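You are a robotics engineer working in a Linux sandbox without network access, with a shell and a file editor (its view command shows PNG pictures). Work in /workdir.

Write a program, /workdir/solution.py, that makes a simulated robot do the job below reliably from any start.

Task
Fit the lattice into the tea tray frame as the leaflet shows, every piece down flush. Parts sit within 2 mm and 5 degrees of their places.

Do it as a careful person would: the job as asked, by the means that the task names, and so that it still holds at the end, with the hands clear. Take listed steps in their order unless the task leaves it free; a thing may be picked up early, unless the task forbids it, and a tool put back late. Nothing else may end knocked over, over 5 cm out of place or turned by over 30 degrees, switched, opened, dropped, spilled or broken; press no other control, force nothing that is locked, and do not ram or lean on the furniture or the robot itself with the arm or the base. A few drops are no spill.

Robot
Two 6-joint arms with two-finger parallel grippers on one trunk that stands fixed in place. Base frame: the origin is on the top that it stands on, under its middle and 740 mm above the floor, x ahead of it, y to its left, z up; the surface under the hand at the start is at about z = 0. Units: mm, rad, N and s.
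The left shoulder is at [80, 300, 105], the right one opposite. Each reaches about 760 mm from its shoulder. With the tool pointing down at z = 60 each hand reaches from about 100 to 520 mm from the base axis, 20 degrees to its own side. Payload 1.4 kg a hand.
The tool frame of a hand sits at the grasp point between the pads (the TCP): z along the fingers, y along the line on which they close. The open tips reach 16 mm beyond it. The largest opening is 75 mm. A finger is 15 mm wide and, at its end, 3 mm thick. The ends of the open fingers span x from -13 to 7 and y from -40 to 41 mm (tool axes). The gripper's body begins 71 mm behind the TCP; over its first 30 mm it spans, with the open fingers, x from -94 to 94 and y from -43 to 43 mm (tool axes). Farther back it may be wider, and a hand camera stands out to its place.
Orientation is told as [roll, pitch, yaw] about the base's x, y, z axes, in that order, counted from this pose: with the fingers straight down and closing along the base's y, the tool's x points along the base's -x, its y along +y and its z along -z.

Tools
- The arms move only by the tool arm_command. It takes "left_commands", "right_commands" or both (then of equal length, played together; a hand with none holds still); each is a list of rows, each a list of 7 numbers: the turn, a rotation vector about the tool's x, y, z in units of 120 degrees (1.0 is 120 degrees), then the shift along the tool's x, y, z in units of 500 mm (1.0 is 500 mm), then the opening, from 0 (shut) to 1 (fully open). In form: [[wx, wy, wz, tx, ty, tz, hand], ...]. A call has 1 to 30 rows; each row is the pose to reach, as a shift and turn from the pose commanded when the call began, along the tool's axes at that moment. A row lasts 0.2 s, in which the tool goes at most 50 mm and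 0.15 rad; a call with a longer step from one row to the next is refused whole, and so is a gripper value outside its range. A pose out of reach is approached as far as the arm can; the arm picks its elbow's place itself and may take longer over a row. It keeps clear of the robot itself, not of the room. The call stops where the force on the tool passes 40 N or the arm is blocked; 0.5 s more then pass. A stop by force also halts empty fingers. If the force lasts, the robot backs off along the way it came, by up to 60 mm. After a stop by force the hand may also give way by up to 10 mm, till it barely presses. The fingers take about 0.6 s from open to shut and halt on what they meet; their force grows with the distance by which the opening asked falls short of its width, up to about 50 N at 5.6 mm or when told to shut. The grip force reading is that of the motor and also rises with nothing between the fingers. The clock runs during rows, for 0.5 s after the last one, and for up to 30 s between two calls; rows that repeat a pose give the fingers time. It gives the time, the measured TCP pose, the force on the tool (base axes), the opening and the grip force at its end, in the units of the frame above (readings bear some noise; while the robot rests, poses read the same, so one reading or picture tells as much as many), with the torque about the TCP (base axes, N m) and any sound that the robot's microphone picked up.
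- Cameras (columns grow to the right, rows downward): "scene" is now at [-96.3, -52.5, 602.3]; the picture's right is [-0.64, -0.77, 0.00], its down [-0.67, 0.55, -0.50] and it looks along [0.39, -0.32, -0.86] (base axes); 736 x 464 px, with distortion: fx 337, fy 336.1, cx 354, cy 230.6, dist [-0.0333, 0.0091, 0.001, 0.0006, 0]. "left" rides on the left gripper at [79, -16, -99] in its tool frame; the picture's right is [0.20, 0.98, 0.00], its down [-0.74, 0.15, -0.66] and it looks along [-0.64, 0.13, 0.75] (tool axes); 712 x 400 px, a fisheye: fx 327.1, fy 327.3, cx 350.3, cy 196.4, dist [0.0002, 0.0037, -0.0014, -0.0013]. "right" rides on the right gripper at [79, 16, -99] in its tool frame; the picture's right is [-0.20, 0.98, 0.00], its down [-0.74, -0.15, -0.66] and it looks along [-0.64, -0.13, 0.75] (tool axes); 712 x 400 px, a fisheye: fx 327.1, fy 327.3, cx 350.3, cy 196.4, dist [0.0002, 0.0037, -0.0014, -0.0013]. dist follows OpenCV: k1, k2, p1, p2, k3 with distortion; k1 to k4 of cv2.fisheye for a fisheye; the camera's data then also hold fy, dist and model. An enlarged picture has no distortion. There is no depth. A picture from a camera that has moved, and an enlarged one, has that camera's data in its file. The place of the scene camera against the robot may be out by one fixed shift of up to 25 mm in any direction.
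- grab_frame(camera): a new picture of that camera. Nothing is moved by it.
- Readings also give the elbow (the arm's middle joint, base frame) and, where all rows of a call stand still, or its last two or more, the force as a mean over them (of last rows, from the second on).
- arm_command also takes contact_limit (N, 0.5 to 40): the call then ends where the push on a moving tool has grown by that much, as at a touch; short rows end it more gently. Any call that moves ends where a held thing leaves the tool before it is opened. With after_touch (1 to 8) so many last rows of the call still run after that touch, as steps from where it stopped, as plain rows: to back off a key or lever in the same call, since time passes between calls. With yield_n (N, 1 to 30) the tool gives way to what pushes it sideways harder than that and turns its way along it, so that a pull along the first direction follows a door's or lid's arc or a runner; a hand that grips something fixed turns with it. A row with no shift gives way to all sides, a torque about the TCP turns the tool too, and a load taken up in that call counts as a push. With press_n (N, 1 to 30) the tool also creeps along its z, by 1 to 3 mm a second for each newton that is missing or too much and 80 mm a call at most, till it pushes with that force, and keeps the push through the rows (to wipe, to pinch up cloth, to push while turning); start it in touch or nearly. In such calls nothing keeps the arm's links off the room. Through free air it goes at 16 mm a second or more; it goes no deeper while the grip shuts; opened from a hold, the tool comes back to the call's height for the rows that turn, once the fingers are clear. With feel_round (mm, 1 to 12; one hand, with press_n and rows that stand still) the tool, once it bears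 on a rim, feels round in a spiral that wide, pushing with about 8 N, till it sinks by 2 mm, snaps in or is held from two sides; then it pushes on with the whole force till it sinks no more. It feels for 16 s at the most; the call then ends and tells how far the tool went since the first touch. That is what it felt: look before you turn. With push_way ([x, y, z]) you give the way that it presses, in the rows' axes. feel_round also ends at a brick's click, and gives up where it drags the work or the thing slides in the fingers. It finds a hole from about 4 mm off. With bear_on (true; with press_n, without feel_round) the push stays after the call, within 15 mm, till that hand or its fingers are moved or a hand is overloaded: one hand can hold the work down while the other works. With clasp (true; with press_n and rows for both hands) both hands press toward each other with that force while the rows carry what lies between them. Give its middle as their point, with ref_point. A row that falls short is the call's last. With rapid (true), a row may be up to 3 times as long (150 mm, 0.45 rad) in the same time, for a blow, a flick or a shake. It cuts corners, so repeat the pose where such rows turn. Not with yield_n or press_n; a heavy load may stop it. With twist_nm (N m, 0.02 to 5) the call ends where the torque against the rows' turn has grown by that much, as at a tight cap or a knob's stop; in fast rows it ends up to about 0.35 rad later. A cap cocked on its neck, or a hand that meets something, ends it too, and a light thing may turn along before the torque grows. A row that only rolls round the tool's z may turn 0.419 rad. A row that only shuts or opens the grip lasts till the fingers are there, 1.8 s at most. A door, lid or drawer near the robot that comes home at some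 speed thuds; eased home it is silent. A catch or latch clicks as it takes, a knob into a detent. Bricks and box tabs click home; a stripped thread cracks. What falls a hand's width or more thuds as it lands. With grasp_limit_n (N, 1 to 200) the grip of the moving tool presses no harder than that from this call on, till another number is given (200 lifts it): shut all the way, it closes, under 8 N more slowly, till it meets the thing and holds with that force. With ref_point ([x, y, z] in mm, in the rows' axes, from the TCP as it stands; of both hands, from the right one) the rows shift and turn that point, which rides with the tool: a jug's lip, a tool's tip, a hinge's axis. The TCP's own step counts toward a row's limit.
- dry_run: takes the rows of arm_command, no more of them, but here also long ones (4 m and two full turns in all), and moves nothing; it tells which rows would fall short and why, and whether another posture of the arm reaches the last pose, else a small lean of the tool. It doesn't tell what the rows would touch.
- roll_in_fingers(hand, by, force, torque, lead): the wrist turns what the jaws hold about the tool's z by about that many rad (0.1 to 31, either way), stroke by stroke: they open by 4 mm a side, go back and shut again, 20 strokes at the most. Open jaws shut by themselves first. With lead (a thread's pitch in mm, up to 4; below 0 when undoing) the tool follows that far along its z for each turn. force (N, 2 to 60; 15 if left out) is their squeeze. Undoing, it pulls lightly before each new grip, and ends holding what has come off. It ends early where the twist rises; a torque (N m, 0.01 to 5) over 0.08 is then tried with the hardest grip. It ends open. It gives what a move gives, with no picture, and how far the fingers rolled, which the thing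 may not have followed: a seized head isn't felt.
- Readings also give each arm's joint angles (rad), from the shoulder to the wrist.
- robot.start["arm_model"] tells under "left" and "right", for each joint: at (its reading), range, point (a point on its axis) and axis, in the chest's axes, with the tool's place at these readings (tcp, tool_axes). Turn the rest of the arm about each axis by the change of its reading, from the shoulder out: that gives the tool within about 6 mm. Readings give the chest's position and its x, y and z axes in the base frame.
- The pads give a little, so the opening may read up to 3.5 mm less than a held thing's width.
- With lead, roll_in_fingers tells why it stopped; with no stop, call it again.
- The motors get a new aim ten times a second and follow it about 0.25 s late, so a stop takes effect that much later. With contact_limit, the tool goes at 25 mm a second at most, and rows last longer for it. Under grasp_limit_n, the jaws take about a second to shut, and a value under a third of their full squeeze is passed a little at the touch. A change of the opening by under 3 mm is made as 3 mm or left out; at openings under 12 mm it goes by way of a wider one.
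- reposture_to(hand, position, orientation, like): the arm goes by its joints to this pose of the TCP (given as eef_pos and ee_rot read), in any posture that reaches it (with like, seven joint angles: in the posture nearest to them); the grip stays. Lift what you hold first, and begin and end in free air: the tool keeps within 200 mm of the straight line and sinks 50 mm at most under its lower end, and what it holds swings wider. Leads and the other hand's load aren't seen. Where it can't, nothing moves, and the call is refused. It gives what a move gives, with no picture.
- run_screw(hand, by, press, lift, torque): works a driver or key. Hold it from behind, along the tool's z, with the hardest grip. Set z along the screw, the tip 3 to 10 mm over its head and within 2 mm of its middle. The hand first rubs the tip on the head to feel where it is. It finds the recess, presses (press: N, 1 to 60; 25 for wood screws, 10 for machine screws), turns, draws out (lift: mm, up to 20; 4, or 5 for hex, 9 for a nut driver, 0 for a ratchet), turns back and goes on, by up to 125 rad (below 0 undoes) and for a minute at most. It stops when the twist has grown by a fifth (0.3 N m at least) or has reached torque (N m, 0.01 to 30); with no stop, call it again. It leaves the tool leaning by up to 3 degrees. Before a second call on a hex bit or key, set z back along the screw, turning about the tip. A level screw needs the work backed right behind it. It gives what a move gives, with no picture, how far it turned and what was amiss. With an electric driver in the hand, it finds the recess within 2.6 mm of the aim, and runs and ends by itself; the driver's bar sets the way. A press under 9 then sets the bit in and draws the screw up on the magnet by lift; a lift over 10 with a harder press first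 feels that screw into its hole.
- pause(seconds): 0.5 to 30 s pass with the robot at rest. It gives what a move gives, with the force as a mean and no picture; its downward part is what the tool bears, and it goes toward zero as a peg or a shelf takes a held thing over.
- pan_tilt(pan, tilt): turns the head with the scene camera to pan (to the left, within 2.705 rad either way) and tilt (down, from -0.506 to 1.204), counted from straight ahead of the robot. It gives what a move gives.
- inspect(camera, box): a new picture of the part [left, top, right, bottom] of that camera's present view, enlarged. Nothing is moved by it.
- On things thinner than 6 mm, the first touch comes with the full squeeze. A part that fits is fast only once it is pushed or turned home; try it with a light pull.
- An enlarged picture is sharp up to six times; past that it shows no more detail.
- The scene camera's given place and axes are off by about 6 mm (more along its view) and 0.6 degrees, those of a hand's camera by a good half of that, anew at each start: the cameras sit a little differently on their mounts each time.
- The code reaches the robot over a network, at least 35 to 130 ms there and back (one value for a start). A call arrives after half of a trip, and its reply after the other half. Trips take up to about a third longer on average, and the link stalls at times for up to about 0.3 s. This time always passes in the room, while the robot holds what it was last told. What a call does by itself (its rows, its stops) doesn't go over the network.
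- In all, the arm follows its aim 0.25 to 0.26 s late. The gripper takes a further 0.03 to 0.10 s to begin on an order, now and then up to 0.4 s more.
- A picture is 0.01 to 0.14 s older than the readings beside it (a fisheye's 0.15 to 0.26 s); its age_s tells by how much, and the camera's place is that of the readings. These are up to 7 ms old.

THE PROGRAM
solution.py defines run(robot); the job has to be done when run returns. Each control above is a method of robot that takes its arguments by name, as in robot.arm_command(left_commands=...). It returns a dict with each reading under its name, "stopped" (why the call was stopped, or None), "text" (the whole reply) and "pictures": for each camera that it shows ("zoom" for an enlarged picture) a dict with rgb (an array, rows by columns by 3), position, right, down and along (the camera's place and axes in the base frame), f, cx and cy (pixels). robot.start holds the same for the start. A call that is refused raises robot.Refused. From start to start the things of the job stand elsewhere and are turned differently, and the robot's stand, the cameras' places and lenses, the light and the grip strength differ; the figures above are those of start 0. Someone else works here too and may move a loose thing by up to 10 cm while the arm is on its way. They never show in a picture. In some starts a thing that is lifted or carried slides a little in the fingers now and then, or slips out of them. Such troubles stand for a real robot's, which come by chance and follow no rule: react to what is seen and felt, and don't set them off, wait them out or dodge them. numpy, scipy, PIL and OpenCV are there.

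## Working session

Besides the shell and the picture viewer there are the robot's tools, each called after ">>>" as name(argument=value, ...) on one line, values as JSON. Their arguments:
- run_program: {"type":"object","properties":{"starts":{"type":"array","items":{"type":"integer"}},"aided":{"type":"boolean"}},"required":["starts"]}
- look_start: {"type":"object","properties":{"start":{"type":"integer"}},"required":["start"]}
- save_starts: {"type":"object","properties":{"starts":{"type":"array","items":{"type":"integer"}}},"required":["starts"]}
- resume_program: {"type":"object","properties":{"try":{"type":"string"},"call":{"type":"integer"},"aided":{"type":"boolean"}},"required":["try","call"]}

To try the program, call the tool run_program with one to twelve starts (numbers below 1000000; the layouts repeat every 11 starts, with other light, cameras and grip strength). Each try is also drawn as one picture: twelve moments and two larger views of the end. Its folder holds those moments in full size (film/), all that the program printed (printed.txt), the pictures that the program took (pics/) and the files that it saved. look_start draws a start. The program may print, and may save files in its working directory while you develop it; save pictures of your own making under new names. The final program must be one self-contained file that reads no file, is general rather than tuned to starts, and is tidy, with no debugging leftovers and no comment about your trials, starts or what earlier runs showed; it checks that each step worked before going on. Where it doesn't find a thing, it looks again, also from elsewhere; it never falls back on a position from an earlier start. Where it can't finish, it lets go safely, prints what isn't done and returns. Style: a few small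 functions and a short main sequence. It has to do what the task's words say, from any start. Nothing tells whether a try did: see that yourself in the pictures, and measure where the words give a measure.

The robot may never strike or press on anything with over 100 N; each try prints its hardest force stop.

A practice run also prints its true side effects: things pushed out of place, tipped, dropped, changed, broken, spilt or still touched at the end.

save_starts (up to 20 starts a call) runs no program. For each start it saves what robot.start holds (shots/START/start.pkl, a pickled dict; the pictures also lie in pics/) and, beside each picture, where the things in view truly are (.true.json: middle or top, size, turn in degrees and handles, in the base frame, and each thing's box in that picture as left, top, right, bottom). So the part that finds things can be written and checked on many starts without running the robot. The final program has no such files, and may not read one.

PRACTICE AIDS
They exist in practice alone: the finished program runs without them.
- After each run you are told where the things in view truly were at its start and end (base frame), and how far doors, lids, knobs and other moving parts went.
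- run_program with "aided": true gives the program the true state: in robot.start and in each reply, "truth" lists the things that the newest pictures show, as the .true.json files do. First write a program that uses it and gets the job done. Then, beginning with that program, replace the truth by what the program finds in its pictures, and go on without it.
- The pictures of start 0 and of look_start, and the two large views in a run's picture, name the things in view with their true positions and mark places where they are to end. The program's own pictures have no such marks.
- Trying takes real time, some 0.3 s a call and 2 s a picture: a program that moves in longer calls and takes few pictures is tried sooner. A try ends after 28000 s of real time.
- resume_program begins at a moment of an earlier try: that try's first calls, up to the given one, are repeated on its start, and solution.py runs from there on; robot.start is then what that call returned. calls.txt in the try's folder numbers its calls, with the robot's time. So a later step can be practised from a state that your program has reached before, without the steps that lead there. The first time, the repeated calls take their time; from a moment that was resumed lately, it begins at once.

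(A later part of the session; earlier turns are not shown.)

```bash
cd /workdir; ls dev runs; cat dev/build.sh; cat dev/p1_geom.py
```

```text
dev:
__pycache__
base.py
build.sh
cal.pkl
core.py
dbg.py
exp.py
geo1.py
mont.py
p1_geom.py
p2_view.py
p3_arm.py
t1.py
t2.py
t3.py
t4.py
t5.py
t6.py

runs:
002_start1
003_start0
004_start1
005_start1
006_start2
006_start3
006_start4
006_start5
006_start6
007_start3
008_start3
009_start10
010_start3
cd /workdir/dev; cat p[0-9]_*.py > core.py
"""Fits the lattice into the tea tray frame: maple strips, padauk strips, far diagonals, near diagonals.

Lengths are in mm and angles in rad. A pose is a 4 x 4 matrix. A piece's x runs along it and its z is up when it stands.
"""
import cv2
import numpy as np
from scipy.optimize import least_squares
from scipy.spatial import ConvexHull
from scipy.spatial.transform import Rotation

BOARD = 9.0                                  # top of the job board above the table
OUTER, INNER, RIM = 113.5, 97.5, 23.0        # the frame: half widths and height
SLOT_DEPTH, SLOT_WIDTH, PITCH = 6.0, 9.6, 51.0
WIDTH, HEIGHT = 9.0, 18.0                    # section of every piece
LENGTH = {"maple": 206.0, "padauk": 206.0, "walnut": 58.2}
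OPEN, TIP = 75.0, 16.0                       # widest grip; fingertips beyond the TCP
DOWN = np.diag([-1.0, 1.0, -1.0, 1.0])       # the tool with its fingers straight down
DEG = np.pi / 180


# ---------------------------------------------------------------- poses and shapes

def pose(shift=(0, 0, 0), turn=(0, 0, 0)):
    T = np.eye(4)
    T[:3, :3], T[:3, 3] = Rotation.from_rotvec(turn).as_matrix(), shift
    return T


def six(T):
    """Shift and rotation vector of a pose."""
    return np.r_[T[:3, 3], Rotation.from_matrix(T[:3, :3]).as_rotvec()]


def unsix(x):
    return pose(x[:3], x[3:6])


inv = np.linalg.inv


def apply(T, points):
    return np.asarray(points, float) @ T[:3, :3].T + T[:3, 3]


def unit(v):
    return v / (np.linalg.norm(v, axis=-1, keepdims=True) + 1e-12)


def heading(T):
    return np.arctan2(T[1, 0], T[0, 0])


def carry_over(T):
    """Takes a small motion told in a frame to the same motion told in the frame's parent."""
    R, A = T[:3, :3], np.zeros((6, 6))
    A[:3, :3] = A[3:, 3:] = R
    A[:3, 3:] = np.cross(T[:3, 3], R.T).T
    return A


def spread(*sigmas):
    """Covariance of a pose from three shifts (mm) and three turns (degrees)."""
    return np.diag((np.array(sigmas) * [1, 1, 1, DEG, DEG, DEG]) ** 2)


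def hull(points):
    """The half spaces of a convex solid."""
    return np.unique(ConvexHull(points).equations.round(6), axis=0)


def corners(low, high):
    return np.array([[x, y, z] for x in (low[0], high[0]) for y in (low[1], high[1]) for z in (low[2], high[2])], float)


def ring(points):
    return list(zip(points, np.roll(points, -1, axis=0)))


class Shape:
    """Points along a thing's edges with their directions, and the convex solids that it is made of."""

    def __init__(self, edges, solids, step=1.5):
        points, along = [], []
        for a, b in edges:
            size = np.linalg.norm(np.subtract(b, a))
            if size > 3:
                f = np.linspace(1.2 / size, 1 - 1.2 / size, max(3, min(int(size / step), 60)))
                points.append(np.outer(1 - f, a) + np.outer(f, b))
                along.append(np.tile(unit(np.subtract(b, a)), (len(f), 1)))
        self.points, self.along = np.vstack(points), np.vstack(along)
        self.corners = np.vstack(solids)
        self.solids = [hull(s) for s in solids]


def strip_shape(notch_side):
    """A strip with its three notches in the top (1) or the bottom (-1)."""
    end, w, h, gap, bevel = LENGTH["maple"] / 2, WIDTH / 2, HEIGHT / 2, SLOT_WIDTH / 2, 0.8
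    stops = [-end] + [k * PITCH + s * gap for k in (-1, 0, 1) for s in (-1, 1)] + [end]
    side = [(end, bevel - h), (end - bevel, -h), (bevel - end, -h), (-end, bevel - h)]
    solids = [corners((-end, -w, -h), (end, w, 0))]
    for a, b in zip(stops[::2], stops[1::2]):
        side += [(a, 0)] * (a > -end) + [(a, h - bevel), (a + bevel, h), (b - bevel, h), (b, h - bevel)] + [(b, 0)] * (b < end)
        solids.append(corners((a, -w, -1), (b, w, h)))
    flip = np.array([1, 1, notch_side])
    left, right = (np.array([(x, y, z) for x, z in side]) * flip for y in (w, -w))
    across = [(a, b) for a, b in zip(left, right) if abs(a[2]) < h]
    return Shape(ring(left) + ring(right) + across, [s * flip for s in solids])


def diagonal_shape():
    """A bar with pointed ends, bevelled round its top and bottom."""
    def outline(inset, z):
        end, w = LENGTH["walnut"] / 2 - inset * np.sqrt(2), WIDTH / 2 - inset
        return np.array([(end, 0, z), (end - w, w, z), (w - end, w, z), (-end, 0, z), (w - end, -w, z), (end - w, -w, z)])
    h = HEIGHT / 2
    top, bottom = outline(0, h - 1), outline(0, 1 - h)
    return Shape(ring(top) + ring(bottom) + list(zip(top, bottom)),
                 [np.vstack([top, bottom, outline(1, h), outline(1, -h)])], step=1.0)


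def frame_shape(strips=()):
    """The edges in the plane of the frame's top, which holds its origin, with strips at these poses in it."""
    gap, edges, walls = SLOT_WIDTH / 2, [], []
    stops = [-INNER] + [k * PITCH + s * gap for k in (-1, 0, 1) for s in (-1, 1)] + [INNER]
    spans = list(zip(stops[::2], stops[1::2]))
    for quarter in range(4):
        Q = pose(turn=(0, 0, quarter * np.pi / 2))
        side = [[(OUTER, -OUTER, 0), (OUTER, OUTER, 0)]] + [[(INNER, a, 0), (INNER, b, 0)] for a, b in spans]
        for y in (-PITCH, 0, PITCH):
            if not any(abs(apply(inv(T) @ Q, (INNER, y, 0))[1]) < 1 for T in strips):
                slot = [(INNER + x, y + s * gap, 0) for x, s in ((0, -1), (SLOT_DEPTH, -1), (SLOT_DEPTH, 1), (0, 1))]
                side += list(zip(slot, slot[1:]))
        edges += list(apply(Q, side))
        walls.append(apply(Q, corners((INNER + SLOT_DEPTH, -OUTER, -RIM), (OUTER, OUTER, 0))))
    for T in strips:
        edges += list(apply(T, [[(x, s * WIDTH / 2, HEIGHT / 2) for x in span] for span in spans for s in (-1, 1)]))
    return Shape(edges, walls, step=2.5)


SHAPES = {"maple": strip_shape(1), "padauk": strip_shape(-1), "walnut": diagonal_shape(), "frame": frame_shape()}


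FINGER = [(TIP, -7, 3), (0, -15, 6.5), (-10, -25, 9), (-40, -60, 21), (-62, -92, 24)]    # z, rear edge's x, thickness


def gripper_parts(opening):
    """Corner points of the convex parts of the fingers and the gripper's body, in the tool's frame."""
    parts = [corners((-94, -46, -110), (12, 46, -62))]
    for side in (-1, 1):
        cuts = [[(x, side * (opening / 2 + y), z) for x in (rear, 6 - z / 16) for y in (0, thick)]
                for z, rear, thick in FINGER]
        parts += [np.array(a + b) for a, b in zip(cuts, cuts[1:])]
    return parts


def hidden(points, eye, solids, margin=0.0):
    """Which of the points cannot be seen from the eye; the solids are grown by the margin."""
    blocked = np.zeros(len(points), bool)
    for planes in solids:
        start = planes[:, :3] @ eye + planes[:, 3] - margin
        rate = (points - eye) @ planes[:, :3].T
        t = -start / np.where(abs(rate) < 1e-9, 1e-9, rate)
        enter = np.where(rate <= -1e-9, t, 0).max(1)
        leave = np.where(rate > -1e-9, t, 1).min(1)
        blocked |= enter < np.minimum(leave, 1)
    return blocked
```

```bash
cd /workdir; cat dev/p2_view.py dev/p3_arm.py
```

```text
# ---------------------------------------------------------------- pictures

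class View:
    """A picture with its camera; `told` is the camera's pose as the robot tells it."""

    def __init__(self, picture):
        self.rgb = np.asarray(picture["rgb"], np.float32)
        self.model, self.dist = picture.get("model"), np.asarray(picture.get("dist", np.zeros(5)), float)
        self.focal = np.array([picture["f"], picture.get("fy", picture["f"])])
        self.middle = np.array([picture["cx"], picture["cy"]])
        self.told = np.eye(4)
        axes = np.c_[picture["right"], picture["down"], picture["along"]]
        self.told[:3, :3], self.told[:3, 3] = Rotation.from_matrix(axes).as_matrix(), picture["position"]
        self.camera = self.told
        self.covers = []                     # (pose in the camera's frame, solids) of what stands in the way
        r, g, b = np.moveaxis(cv2.GaussianBlur(self.rgb, (0, 0), 0.6), 2, 0)
        self.tones = np.dstack([(r + g + b) / 3, r - g, g - b])

    def pixels(self, points):
        """Where points of the camera's frame show."""
        x, y, z = np.moveaxis(points, -1, 0)
        k = self.dist
        if self.model == "fisheye":
            r = np.hypot(x, y) + 1e-9
            angle = np.arctan2(r, z)
            scale = angle * np.polyval([k[3], k[2], k[1], k[0], 1], angle ** 2) / r
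            x, y = x * scale, y * scale
        else:
            x, y = x / np.maximum(z, 1), y / np.maximum(z, 1)
            r2 = np.minimum(x * x + y * y, 2.5)
            scale = np.polyval([k[4], k[1], k[0], 1], r2)
            x, y = (x * scale + 2 * k[2] * x * y + k[3] * (r2 + 2 * x * x),
                    y * scale + 2 * k[3] * x * y + k[2] * (r2 + 2 * y * y))
        return np.stack([x, y], -1) * self.focal + self.middle

    def rays(self, pixels):
        """Unit directions, in the camera's frame, of pixels."""
        flat = ((np.asarray(pixels, float) - self.middle) / self.focal).reshape(-1, 1, 2)
        undo = cv2.fisheye.undistortPoints if self.model == "fisheye" else cv2.undistortPoints
        flat = undo(flat, np.eye(3), self.dist).reshape(-1, 2)
        return unit(np.c_[flat, np.ones(len(flat))])

    def inside(self, pixels, margin=3):
        size = np.array(self.rgb.shape[1::-1])
        ok = ((pixels >= margin) & (pixels <= size - 1 - margin)).all(-1)
        if self.model == "fisheye":
            ok &= np.linalg.norm(pixels - self.middle, axis=-1) < 0.48 * size[0] - margin
        return ok

    def shows(self, points):
        """Which points of the camera's frame lie in the picture with nothing known in front of them."""
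        ok = self.inside(self.pixels(points)) & (points[:, 2] > 10)
        for T, solids, margin in self.covers:
            back = inv(T)
            ok[ok] = ~hidden(apply(back, points[ok]), back[:3, 3], solids, margin)
        return ok


def sample(image, pixels):
    return cv2.remap(image, pixels.astype(np.float32), None, cv2.INTER_LINEAR, borderMode=cv2.BORDER_REPLICATE)


def edge_profiles(view, shape, T, reach, step):
    """For a shape's edge points in sight: how their pixels move with its pose, and the contrast across each edge."""
    points = apply(T, shape.points)
    ok = view.shows(points)
    ok[ok] = ~hidden(shape.points[ok], inv(T)[:3, 3], shape.solids, -0.12)
    if ok.sum() < 12:
        return None
    own, points = shape.points[ok], points[ok]
    at = view.pixels(points)
    slope = np.stack([view.pixels(points + 0.01 * axis) - at for axis in T[:3, :3].T], -1) / 0.01
    along = unit(np.einsum("nij,nj->ni", slope, shape.along[ok]))
    across = np.c_[-along[:, 1], along[:, 0]]
    gain = np.einsum("ni,nij->nj", across, slope)
    offsets = np.arange(-reach - 1, reach + 1.01, step)
    line = at[:, None] + offsets[None, :, None] * across[:, None]
    tones = sum(sample(view.tones, line + k * along[:, None]) for k in (-1.2, 0, 1.2)) / 3
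    k = int(round(1 / step))
    contrast = np.linalg.norm(tones[:, 2 * k:] - tones[:, :-2 * k], axis=-1) * view.inside(line[:, k:-k], 1)
    return np.c_[gain, np.cross(own, gain)], offsets[k:-k], contrast, ok


def search_edges(view, shape, T, guess, cov, rng):
    """The pose near T, within the doubt about the guess, that lays the most edge points on edges."""
    root = np.linalg.cholesky(cov)
    found = edge_profiles(view, shape, T, 70, 1.0)
    if found is None:
        return T
    keep = rng.permutation(len(found[0]))[:350]
    J, offsets, contrast = found[0][keep] @ root, found[1], found[2][keep]
    worth = np.minimum(contrast / 25, 1).astype(np.float32)
    here = np.linalg.solve(root, six(inv(guess) @ T))
    tries = np.vstack([np.zeros(6), rng.normal(size=(2500, 6)) * 1.2 - here])
    rows = np.arange(len(J))
    blur = max(1.0, np.sqrt(np.median((J ** 2).sum(1))) / 3)
    for _ in range(14):
        grown = cv2.dilate(worth, np.ones((1, 2 * int(blur / 2) + 1)))
        soft = cv2.GaussianBlur(grown, (0, 0), blur / 2 + 0.3, sigmaY=0.01)
        at = np.clip(np.rint(tries @ J.T - offsets[0]), 0, len(offsets) - 1).astype(int)
        score = soft[rows, at].mean(1) - 0.003 * ((tries + here) ** 2).sum(1)
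        best = tries[np.argsort(-score)[:60]]
        shake = np.linalg.cholesky(inv(np.eye(6) + J.T @ J / (len(J) * blur ** 2)))
        tries = np.vstack([best, np.repeat(best, 12, 0) + rng.normal(size=(720, 6)) @ shake.T * 0.7])
        blur = max(1.0, blur * 0.8)
    return T @ unsix(root @ best[0])


class Fit:
    """A shape's pose in a camera's frame, its covariance, and the share of its edge points that lie on edges."""

    def __init__(self, T, cov, share=0.0, count=0):
        self.T, self.cov, self.share, self.count = T, cov, share, count


def fit_edges(view, shape, guess, cov, searches=1):
    """Fits a shape to the picture, from a guess of its pose in the camera's frame with that covariance."""
    T, rng, prior = guess, np.random.default_rng(0), inv(cov)
    for _ in range(searches):
        T = search_edges(view, shape, T, guess, cov, rng)
    for reach in (4, 3, 2, 2):
        found = edge_profiles(view, shape, T, reach + 2, 0.25)
        if found is None:
            return Fit(guess, cov)
        J, offsets, contrast, _ = found
        peak = np.pad((contrast[:, 1:-1] >= contrast[:, :-2]) & (contrast[:, 1:-1] > contrast[:, 2:]), ((0, 0), (1, 1)))
        rated = peak * contrast * np.exp(-0.5 * (offsets / reach) ** 2) * (abs(offsets) <= reach + 1)
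        best = rated.argmax(1)
        strength = (peak * contrast)[np.arange(len(J)), best]
        near = np.exp(-0.5 * (offsets - offsets[best, None]) ** 2 / 0.8 ** 2) * contrast ** 2 + 1e-9
        seen = near @ offsets / near.sum(1)
        trust = np.clip((strength - 4) / 14, 0, 1)
        here, x = six(inv(guess) @ T), np.zeros(6)
        for _ in range(5):
            weight = trust / (1 + ((seen - J @ x) / (0.2 * reach)) ** 2) ** 2
            info = prior + (J.T * weight) @ J
            x = np.linalg.solve(info, J.T @ (weight * seen) - prior @ here)
        T = T @ unsix(x)
    on_edge = (abs(seen - J @ x) < 1.0) & (strength > 7)
    return Fit(T, inv(info), on_edge.mean(), len(J))


# ---------------------------------------------------------------- the arm

class Stuck(Exception):
    """A step cannot be done."""


def between(A, B, f):
    T = A @ pose(turn=f * six(inv(A) @ B)[3:])
    T[:3, 3] = A[:3, 3] + f * (B[:3, 3] - A[:3, 3])
    return T


def lifted(T, by):
    return pose((0, 0, by)) @ T


def tool_at(place, yaw, pitch=0.0):
    """The tool pointing down; a pitch above zero raises the camera's side."""
    return pose(place, (0, 0, yaw)) @ DOWN @ pose(turn=(0, pitch, 0))


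class Arm:
    """The right arm. Its poses are true ones: the readings are corrected by the errors that calibrate() finds."""

    SAFE = 85.0                              # height of the TCP from which a held piece clears everything
    # joint offsets (6), sag of the joints (4), height and lean of the stand (3), place of the camera on the hand (6)
    DOUBT = np.r_[np.full(6, 2.5 * DEG), np.full(4, 1.2 * DEG), 3, DEG, DEG, np.full(3, 4.0), np.full(3, 0.4 * DEG)]

    def __init__(self, robot):
        self.robot, self.state = robot, robot.start
        model, used = robot.start["arm_model"]["right"], [0, 1, 3, 4, 5, 6]
        self.used, self.zero, self.range = used, np.array(model["at"])[used], np.array(model["range"])[used]
        self.axes = unit(np.array(model["axis"])[used])
        self.pivots = np.array(model["point"])[used] + robot.start["chest position"]
        self.base = self.pivots[0, :2]
        self.home = self.told()
        self.mount = inv(self.home) @ View(robot.start["pictures"]["right"]).told
        self.errors = np.zeros(len(self.DOUBT))
        self.aim, self.opening = self.home, OPEN

    # kinematics

    def told(self):
        turn = Rotation.from_euler("xyz", self.state["right_ee_rot"]).as_rotvec()
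        return pose(self.state["right_eef_pos"], turn) @ DOWN

    def joints(self):
        return np.array(self.state["right_joint angles"])[self.used]

    def width(self):
        return self.state["right_grip_width"]

    def chain(self, q):
        """The tool's pose at these joint angles, and each joint's axis and pivot."""
        R, p, axes, pivots = np.eye(3), np.zeros(3), [], []
        for turn, axis, pivot in zip(Rotation.from_rotvec(self.axes * (q - self.zero)[:, None]).as_matrix(), self.axes, self.pivots):
            axes.append(R @ axis)
            pivots.append(R @ pivot + p)
            R = R @ turn
            p = pivots[-1] - R @ pivot
        return np.block([[R, p[:, None]], [np.eye(4)[3:]]]) @ self.home, np.array(axes), np.array(pivots)

    def true_pose(self, q, errors):
        T, axes, pivots = self.chain(q)
        levers = (np.cross(apply(T, (-30, 0, -80)) - pivots, (0, 0, -1)) * axes).sum(1) / 300
        bent = q + errors[:6] + np.r_[0, errors[6:10], 0] * levers
        return pose((0, 0, errors[10]), (errors[11], errors[12], 0)) @ self.chain(bent)[0]

    def remainder(self):
        """What the pose reading has beyond the rounded joint readings."""
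        return inv(self.chain(self.joints())[0]) @ self.told()

    def hand(self):
        return self.true_pose(self.joints(), self.errors) @ self.remainder()

    def camera_on_hand(self, errors=None):
        return unsix((self.errors if errors is None else errors)[13:]) @ self.mount

    def solve(self, target):
        """Joint angles that bring the tool to the target, and how far they stay inside their ranges."""
        out = apply(target, (-44, 0, -120))[:2] - self.base
        bearing, yaw = np.arctan2(out[1], out[0]), np.arctan2(-target[0, 1], target[1, 1])
        q = np.array([bearing, 0.3, 1.6, 1.2, np.pi / 2, (bearing - yaw + np.pi) % (2 * np.pi) - np.pi])
        for _ in range(25):
            T, (_, axes, pivots) = self.true_pose(q, self.errors), self.chain(q)
            miss = np.r_[(target - T)[:3, 3] / 200, six(target @ inv(T))[3:]]
            if abs(miss).max() < 1e-4:
                return q, min((q - self.range[:, 0]).min(), (self.range[:, 1] - q).min())
            J = np.c_[np.cross(axes, T[:3, 3] - pivots) / 200, axes].T
            step = np.linalg.solve(J.T @ J + 1e-4 * np.eye(6), J.T @ miss)
            q = q + step * min(1, 0.5 / abs(step).max())
        return q, -1.0

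    def reading_for(self, target):
        rest = self.remainder()
        return self.chain(self.solve(target @ inv(rest))[0])[0] @ rest

    # moves

    def rows(self, readings):
        steps = [six(inv(self.aim) @ T) for T in readings]
        return [[*(x[3:] / (120 * DEG)).tolist(), *(x[:3] / 500).tolist(), float(self.opening / OPEN)] for x in steps]

    def play(self, readings, stride=40.0, hold=0, **options):
        """Leads the aim through these readings, at most a stride a row. Tells whether nothing stopped it."""
        path, last = [], self.aim
        for T in readings:
            x = six(inv(last) @ T)
            n = int(max(np.linalg.norm(x[:3]) / stride, np.linalg.norm(x[3:]) / 0.13)) + 1
            path += [between(last, T, (k + 1) / n) for k in range(n)]
            last = T
        path += [last] * hold
        for part in np.array_split(np.array(path), (len(path) - 1) // 22 + 1):
            self.state = self.robot.arm_command(right_commands=self.rows(part), **options)
            self.aim = part[-1]
            if self.state["stopped"] or "right hand out of reach" in self.state["text"]:
                self.aim = self.told()
                return False
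        return True

    def lead(self, *targets, **options):
        """Leads the aim through these poses, whatever the tool touches and however far it trails."""
        return self.play([self.reading_for(T) for T in targets], **options)

    def settle(self, target, within=0.8, tries=3, stride=40.0):
        """Goes straight to a pose in free air and corrects what the soft joints leave short."""
        for _ in range(tries):
            miss = six(inv(self.hand()) @ target)
            if np.linalg.norm(miss[:3]) < within and np.linalg.norm(miss[3:]) < within / 100:
                break
            self.aim = self.told()
            if not self.lead(target, stride=stride, hold=1):
                return False
        return True

    def grip(self, opening, **options):
        self.opening = float(np.clip(opening, 0, OPEN))
        self.play([self.aim], hold=2, **options)

    def way_out(self, T):
        """Poses that lead from T up to the safe height and away from the arm's foot."""
        out = T[:2, 3] - self.base
        clear = pose((*unit(out) * max(0, 215 - np.linalg.norm(out)), max(0, self.SAFE - T[2, 3]))) @ T
        return [lifted(T, np.clip(self.SAFE - 15 - T[2, 3], 0, None)), clear]

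    def route(self, target):
        """Readings that lead up, round the arm's foot and down to the target."""
        leave, arrive = self.way_out(self.hand()), self.way_out(target)[::-1]
        (qa, _), (qb, _) = self.solve(leave[-1]), self.solve(arrive[0])
        path = [self.reading_for(T) for T in leave + arrive + [target]]
        n = int(abs(qb - qa).max() / 0.11) + 1
        across = [self.chain(qa + (qb - qa) * k / n)[0] for k in range(1, n)]
        for k, T in enumerate(across, 1):
            T[2, 3] = np.interp(k, (0, n), (path[1][2, 3], path[2][2, 3]))
        path = path[:2] + across + path[2:]
        return [T for T, before in zip(path, [self.told()] + path) if abs(T - before).max() > 0.02] or path[-1:]

    def travel(self, target, within=1.5):
        self.aim = self.told()
        return self.play(self.route(target), hold=1) and self.settle(target, within, tries=2)

    def reaches(self, *targets):
        """Whether the arm can come in to the first of these poses and go on through the others."""
        if any(self.solve(T)[1] < 0.03 for T in targets):
            return False
        if min(np.linalg.norm(T[:2, 3] - self.base) for T in targets) > 215:
            return True
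        path = self.route(targets[0]) + [self.reading_for(T) for T in targets[1:]]
        self.aim = self.told()
        keep = path[:-6][::len(path) // 20 + 1] + path[-6:]
        return "every row is in reach" in self.robot.dry_run(right_commands=self.rows(keep))["text"]

    # the hand's camera

    def look(self):
        view = View(self.robot.grab_frame(camera="right")["pictures"]["right"])
        view.joints, view.rest, view.opening = self.joints(), self.remainder(), self.width()
        return self.place_view(view)

    def place_view(self, view):
        """Gives a view its true camera pose and the fingers that stand in it."""
        on_hand = self.camera_on_hand()
        view.camera = self.true_pose(view.joints, self.errors) @ view.rest @ on_hand
        view.hand = inv(on_hand)
        view.covers = [(view.hand, [hull(p) for p in gripper_parts(view.opening + 1)], 1.2 if self.errors.any() else 6)]
        return view

    def calibrate(self, sightings, tips, frame):
        """Finds the arm's errors and the frame's pose from fits of the frame and the fingertips' place in the camera."""
        def frame_at(x):
            return pose((x[-3], x[-2], BOARD + RIM), (0, 0, x[-1]))

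        def misses(x):
            on_hand = self.camera_on_hand(x[:-3])
            out = [x[:-3] / self.DOUBT]
            if tips is not None:
                out.append((apply(on_hand, tips) - FINGERTIPS) / 0.3)
            for view, fit in sightings:
                hand = self.true_pose(view.joints, x[:-3]) @ view.rest
                A = carry_over(inv(frame) @ hand)
                root = np.linalg.cholesky(fit.cov + A @ spread(0.5, 0.5, 0.5, 0.2, 0.2, 0.2) @ A.T)
                out.append(np.linalg.solve(root, six(inv(hand @ on_hand @ fit.T) @ frame_at(x))))
            return np.concatenate(out)

        start = np.r_[self.errors, frame[:2, 3], heading(frame)]
        x = least_squares(misses, start, x_scale=np.r_[self.DOUBT, 5, 5, DEG], loss="soft_l1", f_scale=2, max_nfev=12).x
        self.errors = x[:-3]
        return frame_at(x)


FINGERTIPS = np.array([4.5, 0, 15.4])        # midway between the fingers' corners nearest to the camera, in the tool's frame
TIP_SPAN = 3.4                               # how much farther apart than the pads those corners are


def fingertips(view):
    """Midway between the fingers' front corners, in the camera's frame, from a picture with a pale ground behind them."""
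    half, found = (view.opening + TIP_SPAN) / 2, []
    for side in (-1, 1):
        at, ahead = view.pixels(apply(view.hand, FINGERTIPS + [(0, side * half, 0), (0, side * half, 1)]))
        grid = at + np.stack(np.meshgrid(*[np.arange(-28, 28, 0.25)] * 2), -1)
        red = sample(view.rgb, grid)[..., 0]
        low, high = np.percentile(red, (2, 60))
        count, labels, stats, _ = cv2.connectedComponentsWithStats((red < (low + high) / 2).astype(np.uint8))
        if count < 2 or high < 1.6 * low:
            return None
        finger = grid[labels == 1 + stats[1:, cv2.CC_STAT_AREA].argmax()]
        reach = finger @ unit(ahead - at)
        end = finger[reach > reach.max() - 1.5].mean(0)
        found.append(view.rays([end])[0])
    apart = view.hand[:3, 1] * 2 * half
    depths, miss = np.linalg.lstsq(np.c_[-found[0], found[1]], apart, rcond=None)[:2]
    middle = depths @ np.array(found) / 2
    return middle if miss[0] < 4 and np.linalg.norm(middle - apply(view.hand, FINGERTIPS)) < 14 else None
```

```bash
cd /workdir; cat dev/exp.py dev/dbg.py dev/mont.py solution.py
```

```text
import sys,time; from dbg import *
def log(*a): print(*[np.round(x,2) if isinstance(x,(np.ndarray,float)) else x for x in a],flush=True)
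def places():
    out=[('maple',pose((k*PITCH,0,-9),(0,0,np.pi/2))) for k in (1,0,-1)]+[('padauk',pose((0,k*PITCH,-9))) for k in (1,0,-1)]
    for sx in (1,-1):
        for i,j in ((1.5,.5),(1.5,-.5),(.5,1.5),(.5,-1.5)):
            out.append(('walnut',pose((sx*i*PITCH,j*PITCH,-9),(0,0,-sx*np.sign(j)*np.pi/4))))
    return out
class X:
    def __init__(s,robot):
        sys.stdout=open('out.txt','w'); s.robot=robot; s.arm=Arm(robot); s.frame=pose((320,-300,32)); s.shape=SHAPES['frame']; s.strips=[]; s.n=0
    def save(s,v,*items):
        im=bgr(v,2)
        for sh,T in items: draw(im,v,sh,T,s=2)
        cv2.imwrite(f'd{s.n:03d}.jpg',im); s.n+=1
    def see_frame(s,v,sig=(2,2,2,.7,.7,.7),n=1):
        A=carry_over(inv(s.frame)@v.camera@v.hand)
        return fit_edges(v,s.shape,inv(v.camera)@s.frame,A@spread(*sig)@A.T,n)
    def calibrate(s):
        a=s.arm; S=[]; tips=[]
        for p,y,pt in (((-30,0,100),0,0),((0,0,60),-1.5,0),((-40,120,90),-.6,0),((0,0,70),0,.4),((-40,-130,90),.6,0),((0,0,70),0,-.4),((0,0,60),1.5,0)):
            a.travel(tool_at(s.frame[:3,3]+p,y,pt),within=5); v=a.look(); f=s.see_frame(v,(5,5,5,2,2,3),2); t=fingertips(v)
            if f.share>.85: S.append((v,f))
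            if t is not None and p[1]==0: tips.append(t)
        s.frame=a.calibrate(S,np.median(tips,0),s.frame); log('cal',len(S),len(tips),s.frame[:3,3],a.errors[:10]/DEG,a.errors[13:16]); s.off=s.frame@inv(pose((320,-300,32)))
    def pick(s,kind,T):
        a=s.arm; off=25.5 if kind!='walnut' else 0
        G=lambda T:T@pose((-off,0,9-10+TIP))@DOWN
        a.opening=28
        a.travel(pose((0,0,35))@G(T)@pose((15,0,0))); v=a.look()
        f=fit_edges(v,SHAPES[kind],inv(v.camera)@T,spread(4,4,1.5,1,1,2),1); s.save(v,(SHAPES[kind],f.T)); T2=v.camera@f.T
        log('hover',kind,s.n-1,f.share,deg(six(inv(T)@T2))); T=T2
        a.settle(lifted(G(T),14),1.5); a.settle(G(T),.8,2,stride=15); a.grip(0); log('w',a.width(),a.state['right_finger_force'])
        x=six(inv(DOWN)@inv(a.hand())@T); log('grasp',deg(x)); x[[1,3,5]]=0; s.held=DOWN@unsix(x); s.kind=kind
    def measure(s,place,tag=''):
        a=s.arm; v=a.look(); sh=SHAPES[s.kind]
        h=fit_edges(v,sh,v.hand@s.held,spread(2,.7,1.5,.7,1.5,.5),1); s.held=inv(v.hand)@h.T
        v.covers.append((h.T,sh.solids,1.5)); f=s.see_frame(v); v.covers.pop()
        s.save(v,(sh,h.T),(s.shape,f.T)); s.frame=v.camera@f.T
        e=six(inv(place)@inv(f.T)@h.T)
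        log(tag,s.n-1,'err',deg(e),'held',deg(six(inv(DOWN)@s.held)),'sh',h.share,f.share,'fr',s.frame[:3,3],'F',a.state['right_force'])
        return e
    def target(s,place,z): return s.frame@place@pose((0,0,z))@inv(s.held)
    def put(s,place):
        a=s.arm
        a.travel(s.target(place,26))
        for i in range(4):
            e=s.measure(place,'align')
            if i and abs(e[:2]).max()<.5 and abs(e[5])*LENGTH[s.kind]/2<.4: break
            a.settle(s.target(place,21),.4,2)
        for k,z in enumerate((10,0)):
            a.lead(s.target(place,z),stride=4,hold=1); e=s.measure(place,f'down{z}')
            if e[2]>z+4:
                T=s.target(place,e[2]-4)
                a.lead(*[T@pose((r*np.cos(t),r*np.sin(t),0)) for r,t in zip(np.linspace(1.5,3,16),np.arange(16)*np.pi/3)],T,hold=1); e=s.measure(place,'wiggle')
                if k: a.lead(s.target(place,z),stride=4,hold=1); e=s.measure(place,f'down{z}')
        a.grip(16); a.lead(lifted(a.hand(),45),stride=20)
        if s.kind!='walnut': s.strips.append(place); s.shape=frame_shape(s.strips)
import numpy as np, cv2, pickle, glob, json
from core import *
from mont import mont
np.set_printoptions(precision=2,suppress=True,linewidth=170)
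def draw(im,view,shape,T,col=(0,255,0),s=1):
    P=apply(T,shape.points); ok=view.shows(P); ok[ok]=~hidden(shape.points[ok],inv(T)[:3,3],shape.solids,-0.12)
    for q in view.pixels(P[ok]): cv2.circle(im,tuple(np.round(((q+.5)*s-.5)*16).astype(int)),8,col,-1,cv2.LINE_AA,4)
    return im
def bgr(view,s=1): return cv2.resize(np.ascontiguousarray(view.rgb[...,::-1]).astype(np.uint8),None,fx=s,fy=s,interpolation=cv2.INTER_CUBIC)
def tcp(r,side='right'):
    T=np.eye(4); T[:3,:3]=Rotation.from_euler('xyz',r[side+'_ee_rot']).as_matrix(); T[:3,3]=r[side+'_eef_pos']; return T@DOWN
def deg(x): return np.r_[x[:3],np.degrees(x[3:6])]
import sys,cv2,numpy as np
def mont(files,cols,out,scale=1):
    a=[cv2.imread(f) if isinstance(f,str) else f for f in files]
    h=max(x.shape[0] for x in a); w=max(x.shape[1] for x in a)
    a=[cv2.copyMakeBorder(x,0,h-x.shape[0],0,w-x.shape[1],0) for x in a]
    while len(a)%cols: a.append(a[0]*0)
    m=np.vstack([np.hstack(a[i:i+cols]) for i in range(0,len(a),cols)])
    if scale!=1: m=cv2.resize(m,None,fx=scale,fy=scale,interpolation=cv2.INTER_AREA)
    cv2.imwrite(out,m)
if __name__=='__main__':
    mont(sys.argv[3:],int(sys.argv[1]),'/workdir/pics/m.png',float(sys.argv[2]))
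import sys,time; sys.path.insert(0,'/workdir/dev')
from exp import *
def run(robot):
    x=X(robot); t0=time.time(); x.calibrate()
    src=[(280,-50),(280,-5),(360,40,2),(280,-550),(280,-595),(280,-640),(295,-140),(295,-95),(295,-460),(205,-505)]
    for (kind,place),p in zip(places(),src):
        x.pick(kind,x.off@pose((p[0],p[1],18),(0,0,p[2]*DEG if len(p)>2 else 0))); x.put(place); log('t',time.time()-t0)
    x.arm.travel(tool_at((290,-300,120),0)); x.save(x.arm.look())
```

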